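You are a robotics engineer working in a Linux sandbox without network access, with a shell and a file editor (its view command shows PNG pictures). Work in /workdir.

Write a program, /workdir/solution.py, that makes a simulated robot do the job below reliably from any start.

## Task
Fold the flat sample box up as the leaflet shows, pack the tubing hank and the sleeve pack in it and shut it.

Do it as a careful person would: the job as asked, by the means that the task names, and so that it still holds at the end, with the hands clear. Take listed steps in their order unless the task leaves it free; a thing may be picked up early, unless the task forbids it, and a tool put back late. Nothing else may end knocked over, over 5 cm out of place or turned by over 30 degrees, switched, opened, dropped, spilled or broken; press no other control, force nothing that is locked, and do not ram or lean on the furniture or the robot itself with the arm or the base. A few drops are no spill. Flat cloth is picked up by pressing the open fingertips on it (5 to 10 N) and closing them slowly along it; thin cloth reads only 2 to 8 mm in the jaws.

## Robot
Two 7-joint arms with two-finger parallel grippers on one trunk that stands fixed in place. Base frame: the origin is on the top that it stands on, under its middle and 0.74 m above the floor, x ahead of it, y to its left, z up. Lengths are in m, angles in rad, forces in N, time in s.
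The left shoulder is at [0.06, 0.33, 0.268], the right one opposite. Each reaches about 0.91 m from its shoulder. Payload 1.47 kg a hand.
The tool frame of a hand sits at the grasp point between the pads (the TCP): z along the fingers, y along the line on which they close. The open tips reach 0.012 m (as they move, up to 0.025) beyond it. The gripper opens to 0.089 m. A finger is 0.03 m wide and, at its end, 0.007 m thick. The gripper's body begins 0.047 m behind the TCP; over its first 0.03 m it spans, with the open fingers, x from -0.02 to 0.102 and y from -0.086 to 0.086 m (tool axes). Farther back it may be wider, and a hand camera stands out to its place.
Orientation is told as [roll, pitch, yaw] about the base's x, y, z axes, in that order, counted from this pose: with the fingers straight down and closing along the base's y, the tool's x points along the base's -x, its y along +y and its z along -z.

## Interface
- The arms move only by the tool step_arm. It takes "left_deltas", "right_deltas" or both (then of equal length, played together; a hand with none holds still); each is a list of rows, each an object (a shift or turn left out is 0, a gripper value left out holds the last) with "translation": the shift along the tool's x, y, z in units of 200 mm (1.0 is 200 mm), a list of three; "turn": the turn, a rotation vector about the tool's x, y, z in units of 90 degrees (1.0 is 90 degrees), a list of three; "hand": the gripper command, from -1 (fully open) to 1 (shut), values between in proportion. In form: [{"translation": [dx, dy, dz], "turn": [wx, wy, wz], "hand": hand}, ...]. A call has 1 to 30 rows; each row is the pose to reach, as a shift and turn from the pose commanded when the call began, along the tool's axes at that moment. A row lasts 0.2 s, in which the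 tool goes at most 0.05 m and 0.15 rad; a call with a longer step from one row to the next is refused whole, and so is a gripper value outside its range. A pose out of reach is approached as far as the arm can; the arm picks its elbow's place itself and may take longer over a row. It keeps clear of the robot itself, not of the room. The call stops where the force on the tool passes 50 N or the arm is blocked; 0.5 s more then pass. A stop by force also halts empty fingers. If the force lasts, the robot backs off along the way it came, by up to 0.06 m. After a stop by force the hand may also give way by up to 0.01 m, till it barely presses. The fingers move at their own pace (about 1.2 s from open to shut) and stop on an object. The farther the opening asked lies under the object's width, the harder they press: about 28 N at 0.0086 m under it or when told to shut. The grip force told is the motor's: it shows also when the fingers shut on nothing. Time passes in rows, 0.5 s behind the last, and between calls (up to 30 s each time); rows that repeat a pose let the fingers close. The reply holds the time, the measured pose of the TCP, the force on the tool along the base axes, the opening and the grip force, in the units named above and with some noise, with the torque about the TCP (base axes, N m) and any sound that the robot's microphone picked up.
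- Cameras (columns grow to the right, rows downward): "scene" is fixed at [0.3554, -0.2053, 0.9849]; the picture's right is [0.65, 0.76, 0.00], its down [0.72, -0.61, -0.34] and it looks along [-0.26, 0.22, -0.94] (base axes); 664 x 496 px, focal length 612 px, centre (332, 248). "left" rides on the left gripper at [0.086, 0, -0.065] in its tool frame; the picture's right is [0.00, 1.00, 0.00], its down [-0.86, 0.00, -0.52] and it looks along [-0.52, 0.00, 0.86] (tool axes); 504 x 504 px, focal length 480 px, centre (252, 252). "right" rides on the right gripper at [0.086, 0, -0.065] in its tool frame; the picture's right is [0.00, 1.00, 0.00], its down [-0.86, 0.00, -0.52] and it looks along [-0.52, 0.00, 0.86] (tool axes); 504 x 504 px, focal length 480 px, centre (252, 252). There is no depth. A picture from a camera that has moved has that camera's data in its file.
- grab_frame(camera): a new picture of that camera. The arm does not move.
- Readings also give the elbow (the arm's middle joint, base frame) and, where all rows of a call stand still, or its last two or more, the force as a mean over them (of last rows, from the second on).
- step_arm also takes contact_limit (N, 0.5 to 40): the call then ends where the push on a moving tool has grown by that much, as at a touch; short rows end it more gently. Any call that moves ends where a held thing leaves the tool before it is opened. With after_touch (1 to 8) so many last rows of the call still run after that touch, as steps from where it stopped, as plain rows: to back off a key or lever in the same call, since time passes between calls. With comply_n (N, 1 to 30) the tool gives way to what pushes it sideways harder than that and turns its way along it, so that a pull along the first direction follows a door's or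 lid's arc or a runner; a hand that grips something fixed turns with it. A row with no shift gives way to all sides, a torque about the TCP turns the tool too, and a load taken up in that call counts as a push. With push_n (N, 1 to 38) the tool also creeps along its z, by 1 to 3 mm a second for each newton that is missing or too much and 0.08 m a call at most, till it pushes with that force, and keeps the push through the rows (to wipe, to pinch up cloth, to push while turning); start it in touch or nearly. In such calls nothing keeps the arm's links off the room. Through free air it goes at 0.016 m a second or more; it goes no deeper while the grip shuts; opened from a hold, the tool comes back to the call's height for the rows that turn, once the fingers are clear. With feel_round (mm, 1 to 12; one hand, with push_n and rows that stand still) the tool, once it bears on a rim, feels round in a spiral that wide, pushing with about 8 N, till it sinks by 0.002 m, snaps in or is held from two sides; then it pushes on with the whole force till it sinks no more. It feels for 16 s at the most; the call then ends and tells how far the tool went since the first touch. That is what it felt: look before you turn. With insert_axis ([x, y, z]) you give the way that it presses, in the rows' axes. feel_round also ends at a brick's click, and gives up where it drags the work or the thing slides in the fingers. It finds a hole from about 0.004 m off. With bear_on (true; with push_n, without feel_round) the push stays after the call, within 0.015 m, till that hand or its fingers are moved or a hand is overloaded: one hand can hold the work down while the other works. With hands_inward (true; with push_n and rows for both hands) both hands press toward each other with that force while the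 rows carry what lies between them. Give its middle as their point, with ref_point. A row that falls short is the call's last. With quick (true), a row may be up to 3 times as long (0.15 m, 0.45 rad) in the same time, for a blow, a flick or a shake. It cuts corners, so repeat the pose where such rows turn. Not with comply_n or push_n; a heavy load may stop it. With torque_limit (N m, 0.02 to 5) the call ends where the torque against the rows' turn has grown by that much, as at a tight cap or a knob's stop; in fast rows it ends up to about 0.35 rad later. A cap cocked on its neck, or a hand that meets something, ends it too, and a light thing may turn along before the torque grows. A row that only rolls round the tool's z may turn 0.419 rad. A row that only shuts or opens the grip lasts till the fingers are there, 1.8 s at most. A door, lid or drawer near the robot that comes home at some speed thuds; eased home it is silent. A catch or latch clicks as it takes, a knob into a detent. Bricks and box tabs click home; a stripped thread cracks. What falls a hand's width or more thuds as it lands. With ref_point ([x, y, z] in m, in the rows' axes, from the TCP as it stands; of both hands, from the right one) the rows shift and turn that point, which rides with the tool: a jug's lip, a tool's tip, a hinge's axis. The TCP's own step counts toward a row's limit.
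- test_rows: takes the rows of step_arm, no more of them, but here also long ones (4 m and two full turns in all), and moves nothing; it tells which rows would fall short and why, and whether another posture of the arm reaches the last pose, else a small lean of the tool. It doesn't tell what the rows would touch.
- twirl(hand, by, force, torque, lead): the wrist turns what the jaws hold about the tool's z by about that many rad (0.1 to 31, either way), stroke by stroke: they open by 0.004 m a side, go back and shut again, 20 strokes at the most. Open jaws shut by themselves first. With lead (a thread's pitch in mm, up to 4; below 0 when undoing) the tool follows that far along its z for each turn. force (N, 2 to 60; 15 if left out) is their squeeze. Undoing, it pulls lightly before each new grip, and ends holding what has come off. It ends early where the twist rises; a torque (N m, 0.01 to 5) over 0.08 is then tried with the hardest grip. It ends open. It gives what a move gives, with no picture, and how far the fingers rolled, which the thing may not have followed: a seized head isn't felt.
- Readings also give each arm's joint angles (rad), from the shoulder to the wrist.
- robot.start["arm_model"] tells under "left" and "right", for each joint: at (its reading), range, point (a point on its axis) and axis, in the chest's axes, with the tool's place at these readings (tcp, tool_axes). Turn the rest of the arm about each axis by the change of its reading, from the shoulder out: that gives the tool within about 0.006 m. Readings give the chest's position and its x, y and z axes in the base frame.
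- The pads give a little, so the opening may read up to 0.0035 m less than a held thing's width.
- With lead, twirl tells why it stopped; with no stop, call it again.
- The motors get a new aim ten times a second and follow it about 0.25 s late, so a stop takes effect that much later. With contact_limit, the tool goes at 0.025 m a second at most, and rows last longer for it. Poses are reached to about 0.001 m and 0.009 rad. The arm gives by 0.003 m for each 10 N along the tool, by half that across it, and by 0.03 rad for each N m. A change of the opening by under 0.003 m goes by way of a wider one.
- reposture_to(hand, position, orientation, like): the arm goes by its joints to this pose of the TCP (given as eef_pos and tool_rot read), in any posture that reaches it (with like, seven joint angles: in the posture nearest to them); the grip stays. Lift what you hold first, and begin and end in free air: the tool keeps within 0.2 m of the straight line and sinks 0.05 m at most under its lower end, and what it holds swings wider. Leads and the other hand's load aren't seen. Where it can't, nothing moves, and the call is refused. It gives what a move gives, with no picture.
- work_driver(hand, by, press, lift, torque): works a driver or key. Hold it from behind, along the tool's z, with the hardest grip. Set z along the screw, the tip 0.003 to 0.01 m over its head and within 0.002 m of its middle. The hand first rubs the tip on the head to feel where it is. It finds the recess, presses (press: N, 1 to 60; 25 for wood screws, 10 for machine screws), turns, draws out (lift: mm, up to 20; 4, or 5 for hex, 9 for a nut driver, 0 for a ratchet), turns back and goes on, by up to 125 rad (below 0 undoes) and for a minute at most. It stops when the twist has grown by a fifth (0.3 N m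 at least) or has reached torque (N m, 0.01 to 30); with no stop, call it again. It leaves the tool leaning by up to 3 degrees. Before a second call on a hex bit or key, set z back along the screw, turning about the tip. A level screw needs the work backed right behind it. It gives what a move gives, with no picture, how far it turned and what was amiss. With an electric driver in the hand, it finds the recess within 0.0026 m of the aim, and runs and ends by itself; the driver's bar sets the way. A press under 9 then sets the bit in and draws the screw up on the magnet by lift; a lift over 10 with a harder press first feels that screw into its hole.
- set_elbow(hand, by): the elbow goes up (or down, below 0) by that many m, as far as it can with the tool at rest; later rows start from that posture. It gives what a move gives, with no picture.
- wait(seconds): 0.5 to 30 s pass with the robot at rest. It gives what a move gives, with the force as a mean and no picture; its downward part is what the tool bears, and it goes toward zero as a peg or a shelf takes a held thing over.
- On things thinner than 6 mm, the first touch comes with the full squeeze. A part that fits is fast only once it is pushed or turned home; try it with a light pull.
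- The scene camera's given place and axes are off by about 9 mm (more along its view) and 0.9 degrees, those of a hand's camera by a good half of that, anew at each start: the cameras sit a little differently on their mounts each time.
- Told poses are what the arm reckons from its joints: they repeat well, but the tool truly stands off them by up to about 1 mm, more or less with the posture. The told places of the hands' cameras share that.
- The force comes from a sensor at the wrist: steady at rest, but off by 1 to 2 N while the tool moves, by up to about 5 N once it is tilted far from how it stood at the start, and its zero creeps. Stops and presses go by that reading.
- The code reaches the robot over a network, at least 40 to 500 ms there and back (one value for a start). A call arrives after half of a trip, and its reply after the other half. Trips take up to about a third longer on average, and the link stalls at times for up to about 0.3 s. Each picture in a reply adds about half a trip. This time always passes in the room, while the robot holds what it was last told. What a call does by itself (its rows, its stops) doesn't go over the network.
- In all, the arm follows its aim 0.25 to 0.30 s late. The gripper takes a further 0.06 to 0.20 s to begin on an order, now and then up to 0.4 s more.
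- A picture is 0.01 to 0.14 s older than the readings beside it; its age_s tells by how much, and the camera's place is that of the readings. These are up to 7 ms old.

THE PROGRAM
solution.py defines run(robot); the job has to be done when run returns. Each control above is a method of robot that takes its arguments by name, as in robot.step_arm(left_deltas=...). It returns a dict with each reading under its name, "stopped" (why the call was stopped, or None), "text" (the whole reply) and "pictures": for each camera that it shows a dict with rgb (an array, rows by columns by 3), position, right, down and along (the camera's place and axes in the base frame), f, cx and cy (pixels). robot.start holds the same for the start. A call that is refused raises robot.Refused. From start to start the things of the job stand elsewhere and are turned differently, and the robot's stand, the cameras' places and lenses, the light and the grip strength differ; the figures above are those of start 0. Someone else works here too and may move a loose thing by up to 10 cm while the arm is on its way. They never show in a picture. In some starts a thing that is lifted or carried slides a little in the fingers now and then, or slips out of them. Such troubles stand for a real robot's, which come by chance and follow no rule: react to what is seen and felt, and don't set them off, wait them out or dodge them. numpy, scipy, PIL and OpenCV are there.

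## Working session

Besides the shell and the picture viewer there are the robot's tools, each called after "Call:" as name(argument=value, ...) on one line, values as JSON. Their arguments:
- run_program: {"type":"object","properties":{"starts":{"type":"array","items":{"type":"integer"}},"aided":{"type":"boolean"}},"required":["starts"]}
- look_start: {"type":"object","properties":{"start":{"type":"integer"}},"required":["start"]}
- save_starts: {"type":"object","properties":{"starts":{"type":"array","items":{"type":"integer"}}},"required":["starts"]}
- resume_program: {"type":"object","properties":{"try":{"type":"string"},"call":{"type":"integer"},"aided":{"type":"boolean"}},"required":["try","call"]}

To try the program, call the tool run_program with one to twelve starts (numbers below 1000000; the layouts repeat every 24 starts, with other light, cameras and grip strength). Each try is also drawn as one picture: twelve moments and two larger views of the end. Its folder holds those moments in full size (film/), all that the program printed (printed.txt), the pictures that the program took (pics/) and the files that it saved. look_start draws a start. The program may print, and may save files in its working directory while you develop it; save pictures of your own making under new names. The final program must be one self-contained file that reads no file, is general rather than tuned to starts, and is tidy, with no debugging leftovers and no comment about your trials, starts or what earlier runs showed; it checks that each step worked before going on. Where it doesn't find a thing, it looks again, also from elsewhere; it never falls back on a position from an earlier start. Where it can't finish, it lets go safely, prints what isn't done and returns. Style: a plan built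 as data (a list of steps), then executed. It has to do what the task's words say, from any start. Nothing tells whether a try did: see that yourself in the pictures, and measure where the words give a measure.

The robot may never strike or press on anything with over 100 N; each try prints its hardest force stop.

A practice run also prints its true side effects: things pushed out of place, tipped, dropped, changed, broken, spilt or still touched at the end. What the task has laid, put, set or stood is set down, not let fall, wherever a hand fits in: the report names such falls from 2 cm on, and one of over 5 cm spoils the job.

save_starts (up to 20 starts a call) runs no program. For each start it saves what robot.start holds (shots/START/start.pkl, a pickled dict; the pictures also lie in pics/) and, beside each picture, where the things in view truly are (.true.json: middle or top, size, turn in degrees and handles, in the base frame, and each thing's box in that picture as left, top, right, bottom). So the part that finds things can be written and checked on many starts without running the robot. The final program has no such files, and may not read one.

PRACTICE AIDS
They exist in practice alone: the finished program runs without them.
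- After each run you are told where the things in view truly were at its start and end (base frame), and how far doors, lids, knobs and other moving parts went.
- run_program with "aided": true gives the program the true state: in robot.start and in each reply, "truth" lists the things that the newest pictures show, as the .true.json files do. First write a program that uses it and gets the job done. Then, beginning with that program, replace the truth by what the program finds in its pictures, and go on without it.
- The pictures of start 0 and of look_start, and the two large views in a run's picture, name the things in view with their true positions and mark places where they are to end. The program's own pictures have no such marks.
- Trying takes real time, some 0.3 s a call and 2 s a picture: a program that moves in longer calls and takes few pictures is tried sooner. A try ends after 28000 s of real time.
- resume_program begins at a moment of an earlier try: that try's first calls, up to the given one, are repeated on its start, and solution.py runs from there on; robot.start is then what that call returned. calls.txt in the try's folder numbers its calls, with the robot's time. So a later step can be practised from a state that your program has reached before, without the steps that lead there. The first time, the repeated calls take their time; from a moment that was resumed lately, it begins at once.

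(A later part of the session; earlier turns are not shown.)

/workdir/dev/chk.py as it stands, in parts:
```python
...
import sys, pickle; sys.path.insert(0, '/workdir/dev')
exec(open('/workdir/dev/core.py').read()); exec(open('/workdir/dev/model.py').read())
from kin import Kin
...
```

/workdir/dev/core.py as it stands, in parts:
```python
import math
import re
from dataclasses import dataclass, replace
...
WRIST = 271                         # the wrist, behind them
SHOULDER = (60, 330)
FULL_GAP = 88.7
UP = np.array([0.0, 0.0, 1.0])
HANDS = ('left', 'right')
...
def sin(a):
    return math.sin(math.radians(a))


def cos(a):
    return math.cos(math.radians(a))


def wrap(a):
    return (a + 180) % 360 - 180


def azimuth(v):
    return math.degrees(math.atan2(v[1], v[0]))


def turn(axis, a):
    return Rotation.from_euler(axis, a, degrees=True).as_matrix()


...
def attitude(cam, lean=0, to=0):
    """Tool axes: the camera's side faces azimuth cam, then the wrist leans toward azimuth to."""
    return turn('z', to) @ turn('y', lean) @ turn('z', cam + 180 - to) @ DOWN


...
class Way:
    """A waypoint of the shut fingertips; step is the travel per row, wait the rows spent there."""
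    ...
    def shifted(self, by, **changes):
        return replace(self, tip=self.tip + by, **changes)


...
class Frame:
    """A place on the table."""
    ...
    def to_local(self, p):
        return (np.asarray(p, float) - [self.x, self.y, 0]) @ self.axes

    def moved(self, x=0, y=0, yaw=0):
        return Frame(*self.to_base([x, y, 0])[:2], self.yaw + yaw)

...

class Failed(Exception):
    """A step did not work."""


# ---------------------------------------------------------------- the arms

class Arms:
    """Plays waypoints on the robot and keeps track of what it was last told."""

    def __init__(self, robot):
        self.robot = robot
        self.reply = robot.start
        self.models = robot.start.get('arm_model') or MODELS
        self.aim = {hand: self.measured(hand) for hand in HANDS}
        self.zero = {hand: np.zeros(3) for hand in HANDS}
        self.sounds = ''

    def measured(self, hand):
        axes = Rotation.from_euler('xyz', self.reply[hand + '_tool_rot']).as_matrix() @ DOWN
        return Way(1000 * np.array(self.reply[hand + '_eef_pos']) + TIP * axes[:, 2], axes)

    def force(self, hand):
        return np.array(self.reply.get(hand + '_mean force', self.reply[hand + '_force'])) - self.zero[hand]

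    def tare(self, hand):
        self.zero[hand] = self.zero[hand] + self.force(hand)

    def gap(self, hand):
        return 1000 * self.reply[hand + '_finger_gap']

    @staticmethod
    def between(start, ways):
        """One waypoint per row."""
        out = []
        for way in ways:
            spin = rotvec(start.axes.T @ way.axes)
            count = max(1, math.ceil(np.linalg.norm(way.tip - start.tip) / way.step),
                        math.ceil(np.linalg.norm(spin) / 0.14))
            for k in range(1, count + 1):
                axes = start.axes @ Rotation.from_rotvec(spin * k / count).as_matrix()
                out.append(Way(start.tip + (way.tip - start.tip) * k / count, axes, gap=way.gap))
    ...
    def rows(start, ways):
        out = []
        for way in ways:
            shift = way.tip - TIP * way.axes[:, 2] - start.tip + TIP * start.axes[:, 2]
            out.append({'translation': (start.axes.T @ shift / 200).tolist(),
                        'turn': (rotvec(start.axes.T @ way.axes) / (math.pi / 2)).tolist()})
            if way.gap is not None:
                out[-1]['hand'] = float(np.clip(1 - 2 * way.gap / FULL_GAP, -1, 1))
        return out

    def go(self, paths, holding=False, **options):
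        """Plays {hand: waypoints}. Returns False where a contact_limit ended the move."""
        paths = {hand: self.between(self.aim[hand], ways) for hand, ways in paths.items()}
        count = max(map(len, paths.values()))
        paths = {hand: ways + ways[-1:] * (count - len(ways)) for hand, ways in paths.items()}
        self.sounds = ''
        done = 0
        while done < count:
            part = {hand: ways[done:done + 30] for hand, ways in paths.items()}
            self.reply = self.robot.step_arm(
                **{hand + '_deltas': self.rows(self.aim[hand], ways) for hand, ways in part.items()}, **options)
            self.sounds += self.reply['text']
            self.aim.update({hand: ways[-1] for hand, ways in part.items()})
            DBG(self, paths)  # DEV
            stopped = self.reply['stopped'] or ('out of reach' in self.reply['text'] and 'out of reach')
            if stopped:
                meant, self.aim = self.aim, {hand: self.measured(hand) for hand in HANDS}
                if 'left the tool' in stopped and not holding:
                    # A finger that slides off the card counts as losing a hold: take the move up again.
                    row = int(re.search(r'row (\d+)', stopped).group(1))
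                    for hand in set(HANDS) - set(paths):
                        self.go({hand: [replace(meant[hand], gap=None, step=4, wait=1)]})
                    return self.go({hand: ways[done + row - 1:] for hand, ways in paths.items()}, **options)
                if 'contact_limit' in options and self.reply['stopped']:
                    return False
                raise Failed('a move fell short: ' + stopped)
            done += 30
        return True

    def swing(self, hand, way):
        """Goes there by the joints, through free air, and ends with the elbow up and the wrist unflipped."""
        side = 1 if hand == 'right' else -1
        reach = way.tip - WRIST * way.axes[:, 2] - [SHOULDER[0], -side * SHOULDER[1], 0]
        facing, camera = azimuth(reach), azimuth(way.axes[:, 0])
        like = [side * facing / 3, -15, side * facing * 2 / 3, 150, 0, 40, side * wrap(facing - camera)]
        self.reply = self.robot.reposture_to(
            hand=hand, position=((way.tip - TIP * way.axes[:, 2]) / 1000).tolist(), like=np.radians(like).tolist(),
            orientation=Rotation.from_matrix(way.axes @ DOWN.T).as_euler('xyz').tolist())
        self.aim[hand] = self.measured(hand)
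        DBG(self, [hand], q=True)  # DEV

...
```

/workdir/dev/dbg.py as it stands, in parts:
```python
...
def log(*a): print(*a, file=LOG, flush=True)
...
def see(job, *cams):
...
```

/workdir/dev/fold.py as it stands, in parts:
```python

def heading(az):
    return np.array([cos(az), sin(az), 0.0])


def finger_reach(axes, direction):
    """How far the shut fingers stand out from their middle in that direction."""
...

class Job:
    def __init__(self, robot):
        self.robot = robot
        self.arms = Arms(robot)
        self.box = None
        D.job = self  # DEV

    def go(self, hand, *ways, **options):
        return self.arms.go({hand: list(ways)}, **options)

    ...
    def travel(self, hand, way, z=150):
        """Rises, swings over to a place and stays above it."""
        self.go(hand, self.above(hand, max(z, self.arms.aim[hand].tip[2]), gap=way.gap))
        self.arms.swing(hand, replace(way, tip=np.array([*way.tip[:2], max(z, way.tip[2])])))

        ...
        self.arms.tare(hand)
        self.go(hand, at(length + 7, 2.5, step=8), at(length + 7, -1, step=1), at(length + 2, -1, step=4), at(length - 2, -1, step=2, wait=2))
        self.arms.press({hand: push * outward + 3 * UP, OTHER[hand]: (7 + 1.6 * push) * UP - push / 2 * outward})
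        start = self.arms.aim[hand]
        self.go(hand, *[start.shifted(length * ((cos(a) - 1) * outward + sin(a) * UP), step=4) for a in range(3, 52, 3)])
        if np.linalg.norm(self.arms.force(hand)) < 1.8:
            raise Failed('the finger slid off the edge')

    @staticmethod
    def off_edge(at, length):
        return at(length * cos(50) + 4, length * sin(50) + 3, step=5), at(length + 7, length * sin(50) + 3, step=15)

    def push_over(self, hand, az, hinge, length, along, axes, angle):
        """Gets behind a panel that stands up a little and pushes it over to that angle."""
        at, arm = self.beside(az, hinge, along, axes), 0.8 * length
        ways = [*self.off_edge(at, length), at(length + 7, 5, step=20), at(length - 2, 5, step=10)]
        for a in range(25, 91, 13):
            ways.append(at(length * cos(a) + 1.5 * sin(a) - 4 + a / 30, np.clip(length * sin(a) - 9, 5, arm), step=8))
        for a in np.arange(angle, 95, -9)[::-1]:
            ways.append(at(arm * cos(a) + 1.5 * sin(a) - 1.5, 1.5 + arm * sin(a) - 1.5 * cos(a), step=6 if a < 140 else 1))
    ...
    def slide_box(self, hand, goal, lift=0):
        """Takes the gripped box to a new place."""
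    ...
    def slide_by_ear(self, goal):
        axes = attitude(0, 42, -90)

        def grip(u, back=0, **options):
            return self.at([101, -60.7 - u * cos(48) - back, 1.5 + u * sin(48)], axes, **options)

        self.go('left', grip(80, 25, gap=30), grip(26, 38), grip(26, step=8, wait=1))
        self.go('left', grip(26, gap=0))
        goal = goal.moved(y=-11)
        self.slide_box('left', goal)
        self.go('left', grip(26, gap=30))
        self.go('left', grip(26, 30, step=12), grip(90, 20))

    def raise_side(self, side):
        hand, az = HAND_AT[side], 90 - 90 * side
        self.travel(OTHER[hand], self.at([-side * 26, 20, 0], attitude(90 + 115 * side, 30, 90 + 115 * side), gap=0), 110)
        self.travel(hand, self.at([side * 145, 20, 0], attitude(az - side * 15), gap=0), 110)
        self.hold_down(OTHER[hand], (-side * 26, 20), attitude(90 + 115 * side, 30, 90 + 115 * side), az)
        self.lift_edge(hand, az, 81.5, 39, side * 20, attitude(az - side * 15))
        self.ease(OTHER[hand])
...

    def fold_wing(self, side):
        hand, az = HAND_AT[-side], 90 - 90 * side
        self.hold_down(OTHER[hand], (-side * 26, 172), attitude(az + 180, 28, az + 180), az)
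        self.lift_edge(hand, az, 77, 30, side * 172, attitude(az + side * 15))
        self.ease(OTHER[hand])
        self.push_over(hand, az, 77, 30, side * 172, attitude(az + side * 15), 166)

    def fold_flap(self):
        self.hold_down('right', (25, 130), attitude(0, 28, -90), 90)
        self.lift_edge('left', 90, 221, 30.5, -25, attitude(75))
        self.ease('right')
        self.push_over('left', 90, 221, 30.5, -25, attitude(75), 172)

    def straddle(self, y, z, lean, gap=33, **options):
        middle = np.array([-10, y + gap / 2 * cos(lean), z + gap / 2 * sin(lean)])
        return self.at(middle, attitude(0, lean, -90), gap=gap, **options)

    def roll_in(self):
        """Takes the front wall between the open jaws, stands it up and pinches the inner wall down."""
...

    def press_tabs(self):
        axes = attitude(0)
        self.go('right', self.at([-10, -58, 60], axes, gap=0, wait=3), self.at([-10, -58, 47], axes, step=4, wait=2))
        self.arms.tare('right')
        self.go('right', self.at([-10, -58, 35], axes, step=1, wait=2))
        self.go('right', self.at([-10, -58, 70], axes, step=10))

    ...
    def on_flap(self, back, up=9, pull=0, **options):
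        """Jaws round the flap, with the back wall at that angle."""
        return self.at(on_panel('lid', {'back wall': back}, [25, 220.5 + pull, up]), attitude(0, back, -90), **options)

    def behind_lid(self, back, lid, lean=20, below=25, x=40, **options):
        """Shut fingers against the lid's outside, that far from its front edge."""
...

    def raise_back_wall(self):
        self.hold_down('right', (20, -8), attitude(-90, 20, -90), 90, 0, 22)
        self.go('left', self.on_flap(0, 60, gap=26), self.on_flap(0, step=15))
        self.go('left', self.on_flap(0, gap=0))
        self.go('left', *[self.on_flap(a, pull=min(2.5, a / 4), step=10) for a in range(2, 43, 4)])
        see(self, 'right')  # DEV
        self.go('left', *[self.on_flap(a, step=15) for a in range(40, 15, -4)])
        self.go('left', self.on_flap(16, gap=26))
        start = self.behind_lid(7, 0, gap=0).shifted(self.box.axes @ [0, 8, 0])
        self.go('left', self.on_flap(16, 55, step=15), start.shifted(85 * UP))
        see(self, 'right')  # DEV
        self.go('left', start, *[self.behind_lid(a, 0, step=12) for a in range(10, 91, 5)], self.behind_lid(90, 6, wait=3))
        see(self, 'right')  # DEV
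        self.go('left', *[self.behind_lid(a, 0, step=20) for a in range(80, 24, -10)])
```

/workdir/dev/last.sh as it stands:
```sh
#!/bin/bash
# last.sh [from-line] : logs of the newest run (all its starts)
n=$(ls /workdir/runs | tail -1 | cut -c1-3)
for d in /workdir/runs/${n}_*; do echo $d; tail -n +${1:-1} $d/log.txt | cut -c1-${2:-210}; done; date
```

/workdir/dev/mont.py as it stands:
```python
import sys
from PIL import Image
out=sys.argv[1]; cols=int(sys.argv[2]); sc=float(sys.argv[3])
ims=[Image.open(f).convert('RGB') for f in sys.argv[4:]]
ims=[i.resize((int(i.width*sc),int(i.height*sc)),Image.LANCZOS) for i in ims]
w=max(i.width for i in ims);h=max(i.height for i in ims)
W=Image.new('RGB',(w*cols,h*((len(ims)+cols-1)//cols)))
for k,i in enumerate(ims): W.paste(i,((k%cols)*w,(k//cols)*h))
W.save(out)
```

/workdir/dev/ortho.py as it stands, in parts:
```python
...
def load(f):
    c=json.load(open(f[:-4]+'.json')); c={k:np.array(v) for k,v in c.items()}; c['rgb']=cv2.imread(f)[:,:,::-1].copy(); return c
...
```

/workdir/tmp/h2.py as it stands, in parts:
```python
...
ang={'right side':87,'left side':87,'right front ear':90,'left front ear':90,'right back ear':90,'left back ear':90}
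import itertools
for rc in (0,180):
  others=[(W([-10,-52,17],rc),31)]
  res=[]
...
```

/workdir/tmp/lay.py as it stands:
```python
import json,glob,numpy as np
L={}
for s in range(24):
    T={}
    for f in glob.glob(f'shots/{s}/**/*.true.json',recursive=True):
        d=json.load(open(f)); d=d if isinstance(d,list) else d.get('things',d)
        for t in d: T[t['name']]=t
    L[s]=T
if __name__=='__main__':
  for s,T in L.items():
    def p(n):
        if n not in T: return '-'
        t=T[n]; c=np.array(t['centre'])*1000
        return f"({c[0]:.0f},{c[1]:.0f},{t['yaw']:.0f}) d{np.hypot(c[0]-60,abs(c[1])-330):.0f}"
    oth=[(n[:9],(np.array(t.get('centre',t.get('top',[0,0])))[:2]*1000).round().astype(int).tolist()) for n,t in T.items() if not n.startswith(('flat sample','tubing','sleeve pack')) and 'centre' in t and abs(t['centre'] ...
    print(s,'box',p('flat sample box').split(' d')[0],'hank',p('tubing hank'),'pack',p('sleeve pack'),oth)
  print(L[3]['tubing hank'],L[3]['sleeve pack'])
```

Call:
resume_program(try="runs/067_start2", call=208, aided=true)

```text
start 2: the program ran to its end; ended at 485 s after 23 calls; force stops 0; side effects: none; picture: runs/070_start2/film.png
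truly, at the start (base frame, m): flat sample box middle [0.204, -0.06, 0.002], turned 64.0 degrees; tubing hank middle [0.226, -0.322, 0.009], turned 129.0 degrees; flat sample box inside top [0.203, -0.06, 0.003], turned 64.0 degrees; sleeve pack middle [0.001, 0.148, 0.013], turned 129.0 degrees; flat sample box inner wall middle [0.321, -0.117, 0.002], turned to 0.0 degrees (shut 90.0, open 0.0); flat sample box wall top middle [0.3, -0.107, 0.002], turned to -0.0 degrees (shut 90.0, open 0.0); flat sample box front wall middle [0.28, -0.097, 0.002], turned to -0.0 degrees (shut 90.0, open 0.0); flat sample box right side middle [0.249, 0.031, 0.002], turned to 0.0 degrees (shut 90.0, open 0.0); flat sample box right back ear middle [0.174, 0.067, 0.002], turned to 0.0 degrees (shut 90.0, open 0.0); flat sample box left front ear middle [0.237, -0.188, 0.002], turned to -0.0 degrees (shut 90.0, open 0.0)
truly, at the end (base frame, m): flat sample box middle [0.225, -0.081, 0.002], turned 0.0 degrees; tubing hank middle [0.226, -0.322, 0.009], turned 129.0 degrees; flat sample box inside top [0.225, -0.079, 0.003], turned 0.0 degrees; sleeve pack middle [0.001, 0.148, 0.013], turned 129.0 degrees; flat sample box lid flap middle [0.224, -0.042, 0.14], turned to 92.1 degrees (shut 90.0, open 0.0); flat sample box wall top middle [0.225, -0.142, 0.041], turned to 82.9 degrees (shut 90.0, open 0.0); flat sample box lid middle [0.224, -0.01, 0.089], turned to 54.6 degrees (shut 90.0, open 0.0); flat sample box front wall middle [0.225, -0.145, 0.021], turned to 89.3 degrees (shut 90.0, open 0.0); flat sample box inner wall middle [0.225, -0.138, 0.022], turned to 95.9 degrees (shut 90.0, open 0.0); flat sample box left lid wing middle [0.147, -0.025, 0.087], turned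 to 88.6 degrees (shut 90.0, open 0.0); flat sample box right lid wing middle [0.302, -0.024, 0.087], turned to 86.2 degrees (shut 90.0, open 0.0); flat sample box right side middle [0.306, -0.08, 0.021], turned to 89.4 degrees (shut 90.0, open 0.0); flat sample box back wall middle [0.224, -0.005, 0.017], turned to 52.5 degrees (shut 90.0, open 0.0); flat sample box left back ear middle [0.165, -0.019, 0.021], turned to 87.9 degrees (shut 90.0, open 0.0); flat sample box right back ear middle [0.284, -0.019, 0.021], turned to 88.8 degrees (shut 90.0, open 0.0); flat sample box left side middle [0.143, -0.081, 0.021], turned to 89.4 degrees (shut 90.0, open 0.0)
truly, parts that move: flat sample box inner wall turns from 90 (shut) to 0 (open) degrees: 0 at the start, -1.2 to 108.3 on the way, 95.9 at the end; flat sample box wall top turns from 90 (shut) to 0 (open) degrees: -0 at the start, -1.8 to 98.1 on the way, 82.9 at the end; flat sample box front wall turns from 90 (shut) to 0 (open) degrees: -0 at the start, -0.6 to 90.9 on the way, 89.3 at the end; flat sample box right side turns from 90 (shut) to 0 (open) degrees: 0 at the start, -0.8 to 157.6 on the way, 89.4 at the end; flat sample box right back ear turns from 90 (shut) to 0 (open) degrees: 0 at the start, -68.3 to 114.9 on the way, 88.8 at the end; flat sample box left front ear turns from 90 (shut) to 0 (open) degrees: -0 at the start, -67.1 to 146.6 on the way, 89.5 at the end; flat sample box right lid wing turns from 90 (shut) to 0 (open) degrees: 0 at the start, 0 to 158.7 on the way, 86.2 at the end; flat sample box back wall turns from 90 (shut) to 0 (open) degrees: -0 at the start, -0.4 to 90.8 on the way, 52.5 at the end
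```

```bash
cd /workdir; sh dev/last.sh | sed 's/ [LR]FE=[-0-9]*//g; s/ q\[.*\]//'
```

```text
/workdir/runs/070_start2
#209 452s | r [30.1 -67.8 44.8] e[0.1 0.5 0.3] F[0.1 -0.1 -1. ] g0.0
#210 453s | r [30.7 -67.5 40.6] e[0.7 0.8 2.1] F[-1.9 -0.4 5.3] g0.0
#211 454s | r [30.7 -67.4 40.4] e[4. 2.4 6.7] F[-0.3 -0.5 12.8] g0.0
#212 456s | r [30.8 -67.4 40.3] e[4.8 2.5 7.8] F[0.2 -0.7 14.7] g0.0
#213 459s | l [-1.9 79.7 129.4] e[-1.9 -0.3 0.2] F[0. 0.3 0.7] g0.0
#214 462s | l [-1.6 0.4 75.9] e[-1.6 -0.2 0.8] F[-0.1 0.1 2.1] g0.0
#215 SEE BW=91 FLAP=90 FW=90 IW=96 LBE=90 LID=62 LW=89 RBE=90 RS=88 RW=86 WT=83 box=([0.0, 1.0, 2.0], 0, 0)
#216 465s | l [-2.2 -5. 63.1] e[-2.2 0.2 1. ] F[-0.2 0.4 2.8] g0.0
#217 SEE BW=91 FLAP=102 FW=89 IW=96 LBE=90 LID=75 LS=88 LW=89 RS=88 RW=86 WT=83 box=([0.0, 1.0, 2.0], 0, 0)
#218 467s | l [-2. -6.7 54.8] e[-2. 1.1 1.9] F[-0.8 2.5 7.7] g0.0
#219 SEE BW=91 FLAP=107 FW=89 IW=96 LBE=90 LID=83 LS=88 LW=89 RS=88 RW=87 WT=83 box=([0.0, 1.0, 2.0], 0, 0)
#220 470s | r [31.9 -116.6 81.2] e[1.3 0.6 0.9] F[-0.3 0.1 0.7] g0.0
#221 SEE BW=91 FLAP=94 FW=89 IW=96 LBE=90 LID=85 LS=88 LW=89 RBE=90 RS=88 RW=87 WT=83 box=([0.0, 0.0, 2.0], 0, 0)
#222 472s | l [-1.5 -9.1 45.4] e[-1.5 0.8 4.9] F[-1.4 3.4 15.1] g0.0
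#223 SEE BW=91 FLAP=92 FW=89 IW=96 LBE=90 LID=93 LS=89 LW=89 RBE=90 RS=89 RW=87 WT=83 box=([0.0, -1.0, 1.0], 0, 0)
#224 475s | l [-1.2 -9.6 45.2] e[-1.2 0.6 9.4] F[-4.1 9.6 36.2] g0.0
#225 SEE BW=91 FLAP=93 FW=89 IW=96 LBE=90 LID=92 LS=89 LW=89 RBE=90 RS=89 RW=87 WT=83 box=([0.0, -2.0, 1.0], 0, 0)
#226 477s | l [-1.8 -2.2 67.8] e[-1.8 0.7 -0.2] F[-0.9 -0.3 1.6] g0.0
#227 SEE BW=84 FLAP=92 FW=89 IW=96 LBE=89 LID=76 LS=89 LW=89 RBE=89 RS=89 RW=87 WT=83 box=([0.0, -2.0, 2.0], 0, 0)
#228 479s | l [-3.5 -2.1 150.3] e[-1.7 0.1 0.3] F[-0.8 -0.8 1.5] g0.0
#231 SEE BW=52 FLAP=92 FW=89 IW=96 LBE=88 LID=55 LS=89 LW=89 RBE=89 RS=89 RW=86 WT=83 box=([-1.0, -20.0, 2.0], 0, 0)
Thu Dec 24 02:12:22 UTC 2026
```

```bash
cd /workdir
grep -n SEE runs/067_start2/log.txt | awk -F'[:# ]' '$3>=115' | sed 's/ [LR][FB]E=[-0-9]*//g' | cut -c1-120; awk -F'[# ]' '$2>=141 && $2<=166' runs/067_start2/log.txt | sed 's/ q\[.*\]//' | cut -c1-100
```

```text
117:#117 SEE BW=0 FW=89 IW=101 LID=0 LS=88 RS=88 RW=0 WT=78 box=([-3.0, -1.0, 1.0], 0, 0)
124:#124 SEE BW=0 FW=89 IW=96 LID=0 LS=88 LW=0 RS=88 WT=83 box=([0.0, 0.0, 2.0], 0, 0)
131:#131 SEE BW=0 FLAP=0 FW=89 IW=96 LID=0 LS=88 RS=88 WT=83 box=([1.0, 0.0, 2.0], 0, 0)
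149:#149 SEE BW=0 FLAP=0 FW=89 IW=96 LID=0 LS=88 LW=89 RS=88 RW=0 WT=83 box=([0.0, 0.0, 2.0], 0, 0)
167:#167 SEE BW=0 FLAP=92 FW=89 IW=96 LID=0 LS=88 LW=89 RS=88 RW=0 WT=83 box=([0.0, 0.0, 2.0], 0, 0)
185:#185 SEE BW=0 FLAP=92 IW=96 LID=0 LS=88 LW=89 RS=88 RW=86 WT=83 box=([0.0, -1.0, 2.0], 0, 0)
198:#198 SEE BW=35 FLAP=86 FW=89 IW=96 LID=10 LS=88 RS=88 RW=86 WT=83 box=([0.0, 1.0, 2.0], 0, 0)
202:#202 SEE BW=12 FLAP=90 FW=89 IW=96 LID=0 LS=88 RS=88 RW=86 WT=83 box=([0.0, 1.0, 1.0], 0, 0)
205:#205 SEE BW=87 FLAP=90 FW=89 IW=96 LID=10 LS=88 RS=88 RW=86 WT=83 box=([0.0, 0.0, 2.0], 0, 0)
208:#208 SEE BW=38 FLAP=90 FW=89 IW=96 LID=1 LS=88 RS=88 RW=86 WT=83 box=([0.0, 0.0, 2.0], 0, 0)
214:#214 SEE BW=85 FLAP=90 FW=91 IW=96 LID=7 LS=88 LW=89 RS=88 RW=86 WT=83 box=([0.0, 1.0, 2.0], 0, 0)
216:#216 SEE BW=91 FLAP=90 FW=91 IW=96 LID=36 LW=89 RS=89 RW=86 WT=83 box=([0.0, 1.0, 2.0], 0, 0)
218:#218 SEE BW=91 FLAP=90 FW=91 IW=96 LID=62 LW=89 RS=89 RW=86 WT=83 box=([0.0, 1.0, 2.0], 0, 0)
220:#220 SEE BW=92 FLAP=95 FW=90 IW=89 LID=74 LW=89 RS=89 RW=86 WT=90 box=([0.0, 0.0, 1.0], 0, 0)
#141 306s | l [-123. 171.4 -0.1] e[-1.3 -0.6 0.9] F[-4.8 -0. 3.5] g0.0
#142 308s | l [-122.7 171.5 0. ] e[-3.3 0.2 0.3] F[-11.8 0.3 2.3] g0.0
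#143 309s | l [-122.8 171.4 0. ] e[-4.1 -0. 0.4] F[-16.2 -0.8 2.1] g0.0
#144 313s | l [-110.9 171.4 24.8] e[-3.4 -0. 1.8] F[-13. 2.1 8.2] g0.0
#145 314s | r [26. 172.2 9.2] e[6.4 4.1 9.4] F[3.6 -0.5 16.8] g0.0
#146 321s | l [-70.1 171.9 9.5] e[-0.9 -0.1 0.7] F[-1.2 1.9 3.6] g0.0
#147 322s | l [-70.1 171.8 9.4] e[-0.9 -0.2 0.6] F[-1.9 1.4 3.2] g0.0
#148 324s | l [-124.1 172.6 69.5] e[-0.5 0.6 -0.5] F[-0.4 0.6 -0.2] g0.0
#149 SEE BW=0 FLAP=0 FW=89 IW=96 LBE=89 LID=0 LS=88 LW=89 RBE=89 RS=88 RW=0 WT=83 box=([0.0, 0.0, 2.
#150 326s | r [25.5 171.9 59.5] e[-0.4 -0.3 -0.5] F[-0. 0. 0.2] g0.0
#151 328s | r [25.1 109.8 75.3] e[0.1 -0.2 0.3] F[-0. -0.9 1.1] g0.0
#152 329s | l [-123.7 172.7 150. ] e[-0.1 0.7 0. ] F[-0.7 0. -0.2] g0.0
#153 334s | l [25.2 275.3 150.1] e[0. 0. 0.] F[-0.5 0.3 -0. ] g0.0
#154 336s | r [24.7 129.8 10.5] e[-0.3 -0.2 0.5] F[-0.2 -0.8 0.5] g0.0
#155 338s | r [25.1 129.9 4.7] e[0.1 -0.1 1.7] F[-0.6 -0.6 3.9] g0.0
#156 340s | r [25.4 129.9 3.1] e[5.2 2.2 10.8] F[2.2 -5.7 27.4] g0.0
#157 341s | r [25.4 129.9 3. ] e[4.8 2.4 12.5] F[1.8 -6.7 30.9] g0.0
#158 343s | l [25. 275.3 2.8] e[-0. 0.2 0.3] F[-0.2 0.4 -0. ] g0.0
#159 346s | l [24.7 267.8 0. ] e[-0.3 1.6 1. ] F[0.8 8.7 5.4] g0.0
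#160 348s | l [24.7 267.7 0.1] e[-2.9 4.4 -1. ] F[-0.4 12.1 2.8] g0.0
#161 349s | l [24.7 267.6 0.1] e[-3.6 5.4 -1.4] F[-0.9 14.8 4. ] g0.0
#162 353s | l [24.7 254.3 25.5] e[-3.6 3.4 0.3] F[-6. 12.2 9.8] g0.0
#163 354s | r [25.5 129.6 3.3] e[2.5 0.9 6.5] F[-0.4 -3.8 16.4] g0.0
#164 361s | l [24.8 214. 11.3] e[-0.2 0.4 0.4] F[-1.2 2.3 2.4] g0.0
#165 363s | l [25.4 212. 7.2] e[0.4 -0.2 0.8] F[-0.9 1.3 3.3] g0.0
#166 365s | l [24.1 268.3 69.6] e[-0.9 0.1 -0.4] F[-0.2 0.3 -0.1] g0.0
```

```bash
cd /workdir; python3 tmp/lay.py | cut -c1-150; cat tmp/h1.py | head -30; python3 -c "
import json
for t in json.load(open('shots/2/pics/000_scene.true.json')) if True else []:
    if isinstance(t,dict) and ('hank' in t['name'] or 'pack' in t['name'] or 'leaf' in t['name']): print(t)
" 2>&1 | cut -c1-400; ls shots/2 shots/2/pics
```

```text
0 box (168,-45,58) hank (191,-287,-128) d138 pack (202,204,30) d190 []
1 box (186,-116,96) hank (215,-300,-102) d158 pack (295,160,-26) d290 []
2 box (204,-60,64) hank (226,-322,129) d166 pack (1,148,129) d191 []
3 box (197,-48,94) hank (203,-279,-18) d152 pack (32,187,43) d146 []
4 box (165,-39,110) hank (261,-258,168) d214 pack (207,204,-92) d194 []
5 box (159,-19,99) hank (196,-301,-92) d139 pack (106,161,65) d175 []
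6 box (165,-48,106) hank (252,-227,100) d218 pack (113,159,-71) d179 []
7 box (161,-41,82) hank (185,-273,-148) d137 pack (218,220,33) d193 []
8 box (216,-59,74) hank (186,-371,162) d133 pack (223,150,-159) d243 []
9 box (197,-16,103) hank (152,-256,91) d118 pack (151,253,-135) d119 []
10 box (175,-83,82) hank (257,-316,44) d197 pack (23,104,-99) d229 []
11 box (189,-40,76) hank (216,-278,152) d164 pack (108,175,106) d162 []
12 box (132,-105,96) hank (223,-302,38) d165 pack (119,106,82) d232 []
13 box (250,-114,101) hank (220,-376,-145) d166 pack (188,91,-36) d271 []
14 box (179,-103,92) hank (257,-326,61) d197 pack (141,218,-170) d138 []
15 box (168,-83,84) hank (203,-314,-82) d144 pack (90,188,-140) d145 []
16 box (220,-92,75) hank (225,-339,159) d165 pack (143,97,112) d247 []
17 box (126,90,-87) hank (228,330,-44) d168 pack (39,-151,166) d180 [('leaflet', [514, 70])]
18 box (150,52,-95) hank (245,287,144) d190 pack (313,-115,-118) d332 [('leaflet', [509, 149])]
19 box (158,-88,74) hank (196,-346,57) d137 pack (162,245,-126) d133 []
20 box (262,-65,73) hank (229,-285,44) d175 pack (313,204,161) d283 []
21 box (256,-103,107) hank (223,-319,74) d163 pack (254,94,-131) d306 []
22 box (197,-75,112) hank (193,-325,28) d133 pack (93,141,-77) d192 []
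23 box (197,-23,109) hank (205,-285,-137) d152 pack (238,175,49) d236 []
{'name': 'tubing hank', 'centre': [0.203, -0.279, 0.009], 'size': [0.084, 0.084, 0.017], 'yaw': -18.0, 'tilt': 0, 'foot_top_z': [0.0, 0.017]} {'name':
exec(open('/workdir/dev/chk.py').read()); exec(open('/workdir/dev/fold.py').read().split('class Job')[0])
A=attitude
def sing(h,B,w):
    x=B.way(w.tip,w.axes); wr=x.tip-271*x.axes[:,2]; S=np.array([60,330*(1 if h=='left' else -1),268.])
    f=wr-(S+[0,0,297]); f/=np.linalg.norm(f)
    return round(math.degrees(math.acos(f@x.axes[:,2]))), round(np.linalg.norm(wr-S)), round(np.hypot(*wr[:2]))
if __name__=='__main__':
  for x0 in (229,274):
    B=Frame(x0,0,90); print('x0',x0)
    push=W([81.5-28+19,20,10],-15); ear=W([81.5-17,60.7-28,5.5],0); earf=W([81.5-17,-60.7+28,5.5],0)
    for xy,lean,to,cam in (((-26,20),28,180,180),((-26,20),30,205,205),((-26,20),32,215,215),((-30,20),30,220,200),((-35,20),28,225,200),((-35,20),22,205,195),((-45,20),15,200,190),((-50,20),10,200,190)):
        R=A(cam,lean,to); w=Way(np.array([*xy,3+finger_drop(R)]),R)
        print(xy,lean,to,cam,sing('right',B,w),[vs_hand(w,p)[0] for p in (push,ear,earf)],vs_box(w,{'right side':86,'left side':0},thr=8).keys()-{'floor','table'}, vs_box(w,{'left side':87,'left front ear':90,'left back ear':90},thr=12).items()-vs_box(w,{},thr=12).items())
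    ang={'right side':87,'left side':87,'right front ear':90,'left front ear':90,'right back ear':90,'left back ear':90}
    others=[(W([-10,-52,17],0),31),(W([-10,-53,3],0),33),(W([-10,-59,40],0),0),(W([0,-84,30],-75),0),(W([0,-103.2+15-19,30],-75),0)]
    for xy,lean,to,cam in (((15,30),30,45,40),((15,30),30,0,0),((15,35),25,0,20),((15,35),20,0,40),((15,40),15,0,60),((10,42),12,45,90),((10,42),15,90,90),((0,45),20,90,90),((10,45),10,90,90),((10,50),0,90,90)):
        R=A(cam,lean,to); w=Way(np.array([*xy,3+finger_drop(R)]),R)
        print(xy,lean,to,cam,sing('left',B,w),[vs_hand(w,p,0,g)[0] for p,g in others],{k:v for k,v in vs_box(w,ang,thr=12).items() if k not in('floor','table')})
shots/2:
pics
start.pkl

shots/2/pics:
000_left.json
000_left.png
000_left.true.json
000_right.json
000_right.png
000_right.true.json
000_scene.json
000_scene.png
000_scene.true.json
```

```bash
cd /workdir; cat dev/s1.py | cut -c1-220; ls runs/022_start12/pics | head -20; python3 dev/mont.py tmp/m.png 3 1 $(ls runs/022_start12/pics/*left.png | tail -1) $(ls runs/022_start12/pics/*right.png | tail -1) shots/12/pics/000_scene.png $(ls runs/022_start17/pics/*left.png | tail -1) $(ls runs/022_start17/pics/*right.png | tail -1) shots/17/pics/000_scene.png
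```

```text
def run(robot):
    b = Bot(robot)
    log(b.last['left_eef_pos'], b.last['right_eef_pos'], b.last['left_joint angles'], b.last['right_joint angles'])
    L = look_pose(np.array([0.34, 0.16, 0.50]), [0.22, 0.12, 0], [-1, 0.3, 0])
    R = look_pose(np.array([0.34, -0.22, 0.50]), [0.22, -0.18, 0], [-1, -0.3, 0])
    b.rp('left', L); b.rp('right', R)
    b.see('left', 'right')
    r = robot.test_rows(left_deltas=b.rows('left', [b.P([200, 100, 10], ori(90)), b.P([100, 250, 10], ori(90))]))
    log({k: v for k, v in r.items() if k != 'pictures'})
000_left.json
000_left.png
000_right.json
000_right.png
000_scene.json
000_scene.png
004_left.json
004_left.png
005_right.json
005_right.png
```

View /workdir/tmp/m.png

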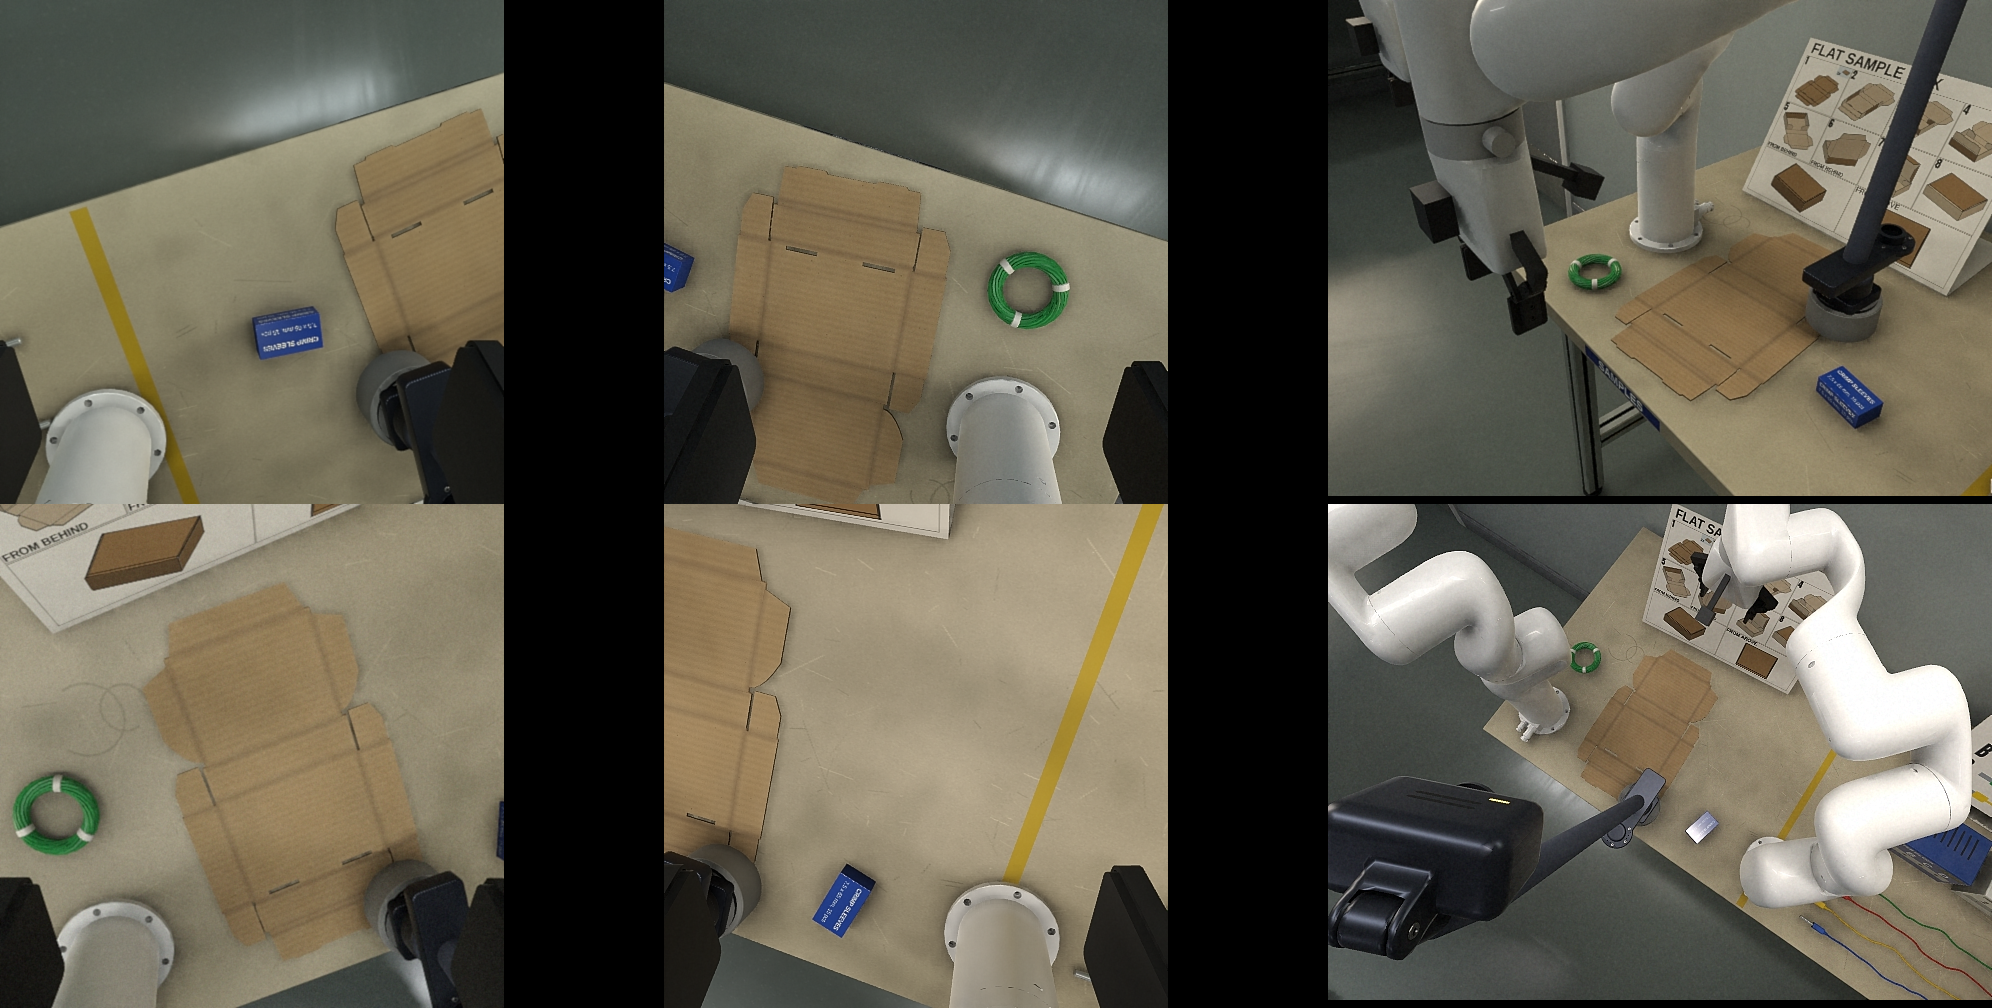

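```bash
cd /workdir; python3 - <<'E'
import re
p='dev/core.py'; s=open(p).read()
s=s.replace("SHOULDER = (60, 330)\n","SHOULDER = {'left': np.array([60.0, 330, 268]), 'right': np.array([60.0, -330, 268])}\n")
s=s.replace("reach = way.tip - WRIST * way.axes[:, 2] - [SHOULDER[0], -side * SHOULDER[1], 0]","reach = way.tip - WRIST * way.axes[:, 2] - SHOULDER[hand]")
s=s.replace("""        self.sounds = ''

    def measured""","""        self.order = dict.fromkeys(HANDS)
        self.sounds = ''

    def measured""")
s=s.replace("""    @staticmethod
    def rows(start, ways):
        out = []
""","""    def rows(self, hand, ways):
        start, out = self.aim[hand], []
""")
s=s.replace("""            if way.gap is not None:
                out[-1]['hand']""","""            if way.gap not in (None, self.order[hand]):   # the same order again would open the fingers for a moment
                self.order[hand] = way.gap
                out[-1]['hand']""")
s=s.replace("self.rows(self.aim[hand], ways)","self.rows(hand, ways)")
s=s.replace("""                if 'left the tool' in stopped and not holding:""","""                for hand in paths:
                    if abs(self.gap(hand) - (self.order[hand] or 0)) > 6:
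                        self.order[hand] = None
                if 'left the tool' in stopped and not holding:""")
s=s.replace("""def turn(axis, a):""","""def heading(az):
    return np.array([cos(az), sin(az), 0.0])


def turn(axis, a):""")
s=s.replace("""class Failed(Exception):
    \"\"\"A step did not work.\"\"\"
""","""class Failed(Exception):
    \"\"\"A step did not work.\"\"\"


# ---------------------------------------------------------------- where the hands can go

COLUMNS = [(0, 0, 47, 0, 90), (0, 0, 22, 0, 900), (42, 0, 32, 85, 120), (-50, 0, 36, 85, 135),   # x, y, radius, foot, top
           (60, 330, 64, 0, 400), (60, -330, 64, 0, 400)]


def hand_balls(gap):
    \"\"\"Balls that enclose the hand: x, y, z along the tool's axes from the fingertips, and radius.\"\"\"
    return np.array([(0, s * y, z, r) for s in (1, -1) for y, z, r in (
        (gap / 2, -20, 18), (33 + 0.38 * gap, -78, 22), (20, -135, 40))]
        + [(84, 0, -104, 27), (-42, 0, -122, 26), (0, 0, -200, 46), (0, 0, -WRIST, 50)])


def leeway(hand, way, gap=0):
    \"\"\"Roughly how many mm a pose lies inside what the arm can do and clear of the robot's own parts and the table.\"\"\"
    wrist = way.tip - WRIST * way.axes[:, 2]
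    reach = wrist - SHOULDER[hand]
    forearm = reach - 297 * UP
    balls = hand_balls(gap)
    places, radii = way.tip + balls[:, :3] @ way.axes.T, balls[:, 3]
    slack = [np.linalg.norm(reach) - 203, 640 - np.linalg.norm(reach), np.hypot(*wrist[:2]) - 105,
             2 * (160 - abs(wrap(azimuth(reach) - azimuth(way.axes[:, 0])))),
             4 * (math.degrees(math.acos(forearm @ way.axes[:, 2] / np.linalg.norm(forearm))) - 14),
             3 * (places[:, 2] - radii - 4)[balls[:, 2] < -50].min()]
    for x, y, radius, foot, top in COLUMNS:
        aside = np.hypot(places[:, 0] - x, places[:, 1] - y) - radius
        beyond = np.maximum(np.maximum(foot - places[:, 2], places[:, 2] - top), 0)
        slack.append((np.hypot(np.maximum(aside, 0), beyond) - radii).min())
    return min(slack)


def round_shoulder(hand, start, end, count=6):
    \"\"\"Waypoints on an arc round the shoulder, along which the tool only turns about the vertical.\"\"\"
    a, b = (start.tip - SHOULDER[hand]), (end.tip - SHOULDER[hand])
    sweep = wrap(azimuth(b) - azimuth(a))
    spin = sweep + wrap(azimuth(end.axes[:, 0]) - azimuth(b)) - wrap(azimuth(start.axes[:, 0]) - azimuth(a))
    return [Way(SHOULDER[hand] + heading(azimuth(a) + t * sweep) * ((1 - t) * np.hypot(*a[:2]) + t * np.hypot(*b[:2]))
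                + UP * ((1 - t) * a[2] + t * b[2]), turn('z', t * spin) @ start.axes, step=25)
            for t in np.linspace(0, 1, count + 1)]
""")
open(p,'w').write(s)

p='dev/model.py'; s=open(p).read()
open(p,'w').write(s)

p='dev/fold.py'; s=open(p).read()
s=s.replace('''def heading(az):
    return np.array([cos(az), sin(az), 0.0])


''','')
s=s.replace('''class Job:
''','''HANK, PACK = 'tubing hank', 'sleeve pack'


@dataclass(frozen=True)
class Grip:
    """How a thing is taken, in its own frame: where, with which side of the hand toward its x, and how wide it is there."""
    y: float
    cam: float
    width: float
    opening: float

    def way(self, place, lean, rise=0, **options):
        axes = attitude(self.cam, lean, self.cam)
        return place.way([0, self.y, 2 + 15.5 * abs(sin(lean)) + rise], axes, **options)


BY_WALL = [Grip(30.5, cam, 22, 37) for cam in (0, 180)]
CROSSWISE = [Grip(0, cam, 40, 64) for cam in (0, 180)]
LENGTHWISE = [Grip(0, cam, 70, 88) for cam in (90, -90)]


def plan_carry(sources, goals, grips, allowed=lambda way: True):
    """The hand, grip, lean, source and goal that leave the arm the most leeway all the way."""
    best = (0, None)
    for lean, hand, grip, source in itertools.product((0, 10, 20, 28, 34, -15, -30), HANDS, grips, sources):
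        cost, start = abs(lean) / 2 + grip.width / 10, grip.way(source, lean)
        first = min(leeway(hand, start, grip.opening), leeway(hand, start.shifted(70 * UP), grip.opening), 30)
        for goal in goals if 30 + first - cost > best[0] and first > 0 else ():
            end = grip.way(goal, lean)
            least = min(first, *[leeway(hand, way, grip.width) for way in round_shoulder(hand, start, end)])
            merit = 30 + least - cost - np.linalg.norm(end.tip - SHOULDER[hand]) / 100
            if least > 0 and merit > best[0] and allowed(end):
                best = (merit, (hand, grip, lean, source, goal))
    if best[1] is None:
        raise Failed('no hand can take it there')
    return best[1]


class Job:
''')
s=s.replace('''        self.go('left', grip(26, 30, step=12), grip(90, 20))
''','''        self.go('left', grip(26, 30, step=12), grip(90, 20))
        self.box = goal

    def flatten_ear(self):
        axes = attitude(0)
        self.go('left', self.at([101, -99, 70], axes, gap=0), self.at([101, -99, 30], axes, wait=2),
                self.at([101, -99, 2.5], axes, step=4, wait=3), self.at([101, -99, 70], axes, step=25))
''')
s=s.replace('''        goal = goal.moved(y=-11)
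        self.slide_box('left', goal)
''','''        self.slide_box('left', goal.moved(y=-11))
''')
a=s.index("    def straddle("); b=s.index("    def press_tabs(")
s=s[:a]+'''    def roll_in(self, gap=29):
        """Takes the front wall between the open jaws, stands it up and pinches the inner wall down."""
        def at(y, z, lean, **options):
            middle = np.array([-10, y + gap / 2 * cos(lean), z + gap / 2 * sin(lean)])
            return self.at(middle, attitude(0, lean, -90), gap=gap, **options)

        self.go('right', at(-150, 50, 55), at(-135, 28, 55), at(-110, 26, 55, step=10), at(-67, 27, 55, step=4, wait=2))
        self.go('right', at(-66.5, 24, 42, step=2), at(-66, 20, 33, step=2), at(-65.5, 15, 15, step=2), at(-66, 14, 0, step=2, wait=2))
        see(self, 'right')  # DEV
        self.go('right', at(-67, 9, 0, step=1.5), at(-67, 2, 0, step=1.5, wait=2))
        see(self, 'right')  # DEV
        for gap, y in ((19, -57.5), (12, -60), (6, -60.5), (0, -60.5)):
            self.go('right', self.at([-10, y, 3.5], attitude(0), gap=gap, step=1.5, wait=4))
        seated = self.arms.gap('right') < 12
        self.box = self.box.moved(y=self.box.to_local(self.arms.measured('right').tip)[1] + 61)
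        self.go('right', self.at([-10, -61, 3.5], attitude(0), gap=36 if seated else 88))
        self.go('right', self.at([-10, -61, 80], attitude(0), step=12))
        if not seated:
            raise Failed('the inner wall did not go down')

'''+s[b:]
s=s.replace("def fold_wing(self, side):","def fold_wing(self, side, angle):").replace("attitude(az + side * 15), 166)","attitude(az + side * 15), angle)")
s=s.replace("def fold_flap(self):","def fold_flap(self, angle):").replace("attitude(75), 172)","attitude(75), angle)")
s=s.replace("def raise_back_wall(self):","def raise_back_wall(self, lid):")
s=s.replace("self.on_flap(0, 60, gap=26), self.on_flap(0, step=15))","self.on_flap(0, 60, 4, gap=36), self.on_flap(0, 9, 4, step=15))")
s=s.replace("self.go('left', self.on_flap(0, gap=0))","self.go('left', self.on_flap(0, gap=0, step=1, wait=4))")
s=s.replace("""        self.go('left', self.on_flap(16, gap=26))""","""        self.go('left', self.on_flap(16, 9, 3, gap=36, step=1, wait=3))""").replace("self.on_flap(16, 55, step=15)","self.on_flap(16, 55, 3, step=15)")
s=s.replace("""self.behind_lid(90, 6, wait=3))
        see(self, 'right')  # DEV
        self.go('left', *[self.behind_lid(a, 0, step=20) for a in range(80, 24, -10)])
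""","""*[self.behind_lid(90, a, step=8) for a in range(6, lid + 1, 5)])
        see(self, 'right')  # DEV
        self.go('left', *[self.behind_lid(a, 0, step=20) for a in range(90, 24, -10)])

    def carry(self, sources, goals, grips, floor=0, clear=14, allowed=lambda way: True):
        hand, grip, lean, source, goal = plan_carry(sources, goals, grips, allowed)
        log('NOTE carry', hand, grip, lean, source.yaw, goal.yaw)  # DEV
        self.travel(hand, grip.way(source, lean, gap=grip.opening), 120)
        self.go(hand, grip.way(source, lean, 40), grip.way(source, lean, step=10, wait=1))
        self.arms.tare(hand)
        self.go(hand, grip.way(source, lean, gap=grip.width - 7))
        self.go(hand, grip.way(source, lean, clear, step=8, wait=4), holding=True)
        self.go(hand, *round_shoulder(hand, grip.way(source, lean, clear), grip.way(goal, lean, clear)), holding=True)
        self.go(hand, grip.way(goal, lean, floor + 6, step=12), grip.way(goal, lean, floor + 0.5, step=3, wait=1), holding=True)
        self.go(hand, grip.way(goal, lean, floor + 0.5, gap=grip.width + 9))
        self.go(hand, grip.way(goal, lean, 100, step=15))
        return hand
""")
open(p,'w').write(s)
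p='dev/core.py'; s=open(p).read(); s=s.replace("import math\n","import itertools\nimport math\n",1); open(p,'w').write(s)
E
cat > tmp/p1.py <<'E'
exec(open('/workdir/dev/chk.py').read()); exec(open('/workdir/dev/fold.py').read())
import json,glob,time
def things(k):
    o={}
    for f in glob.glob(f'shots/{k}/pics/*.true.json'):
        for t in json.load(open(f)): o[t['name']]=Frame(1000*t['centre'][0],1000*t['centre'][1],t['yaw'])
    return o
for k in range(24):
    T=things(k); p=T[PACK]; h=T[HANK]; s=np.sign(p.y); out=[]; t0=time.time()
    for B in (Frame(235,0,90),):
      for src,goals,grips,al in (([p],[Frame(255,s*285,y) for y in (0,180,90,-90,45,-45,135,-135)],CROSSWISE+LENGTHWISE,lambda w:True),
        ([replace(h,yaw=y) for y in range(0,360,20)],[B.moved(-25,2,y) for y in (-90,-50,-130)],BY_WALL,lambda w:(w.axes[:,2]@B.axes)[1]>-.1),
        ([Frame(255,s*285,0)],[B.moved(44,2,y) for y in (90,-90)],LENGTHWISE,lambda w:True)):
        try:
            hand,g,l,a,b=plan_carry(src,goals,grips,al)
            out.append(f'{hand[0]} w{g.width} c{g.cam} l{l} y{b.yaw} m{min(leeway(hand,w,g.width) for w in round_shoulder(hand,g.way(a,l),g.way(b,l))):.0f}')
        except Failed: out.append('NONE')
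    print(k,' | '.join(out),f'{time.time()-t0:.1f}s')
E
python3 tmp/p1.py
```

```text
Traceback (most recent call last):
  File "/workdir/tmp/p1.py", line 9, in <module>
    T=things(k); p=T[PACK]; h=T[HANK]; s=np.sign(p.y); out=[]; t0=time.time()
  File "/workdir/tmp/p1.py", line 6, in things
    for t in json.load(open(f)): o[t['name']]=Frame(1000*t['centre'][0],1000*t['centre'][1],t['yaw'])
                                                         ~^^^^^^^^^^
TypeError: string indices must be integers, not 'str'
```

```bash
cd /workdir; head -c 300 shots/2/pics/000_scene.true.json; echo; sed -i "s/for t in json.load(open(f)): o/for t in json.load(open(f))['things']: o/" tmp/p1.py; python3 tmp/p1.py
```

```text
{"time_s": 0.0, "things": [{"name": "flat sample box", "centre": [0.204, -0.06, 0.002], "size": [0.163, 0.128, 0.003], "yaw": 64.0, "tilt": 0, "foot_top_z": [0.0, 0.003], "box": [289, 285, 386, 378]}, {"name": "tubing hank", "centre": [0.226, -0.322, 0.009], "size": [0.084, 0.084, 0.017], "yaw": 129Traceback (most recent call last):
  File "/workdir/tmp/p1.py", line 9, in <module>
    T=things(k); p=T[PACK]; h=T[HANK]; s=np.sign(p.y); out=[]; t0=time.time()
  File "/workdir/tmp/p1.py", line 6, in things
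    for t in json.load(open(f))['things']: o[t['name']]=Frame(1000*t['centre'][0],1000*t['centre'][1],t['yaw'])
                                                                   ~^^^^^^^^^^
KeyError: 'centre'
```

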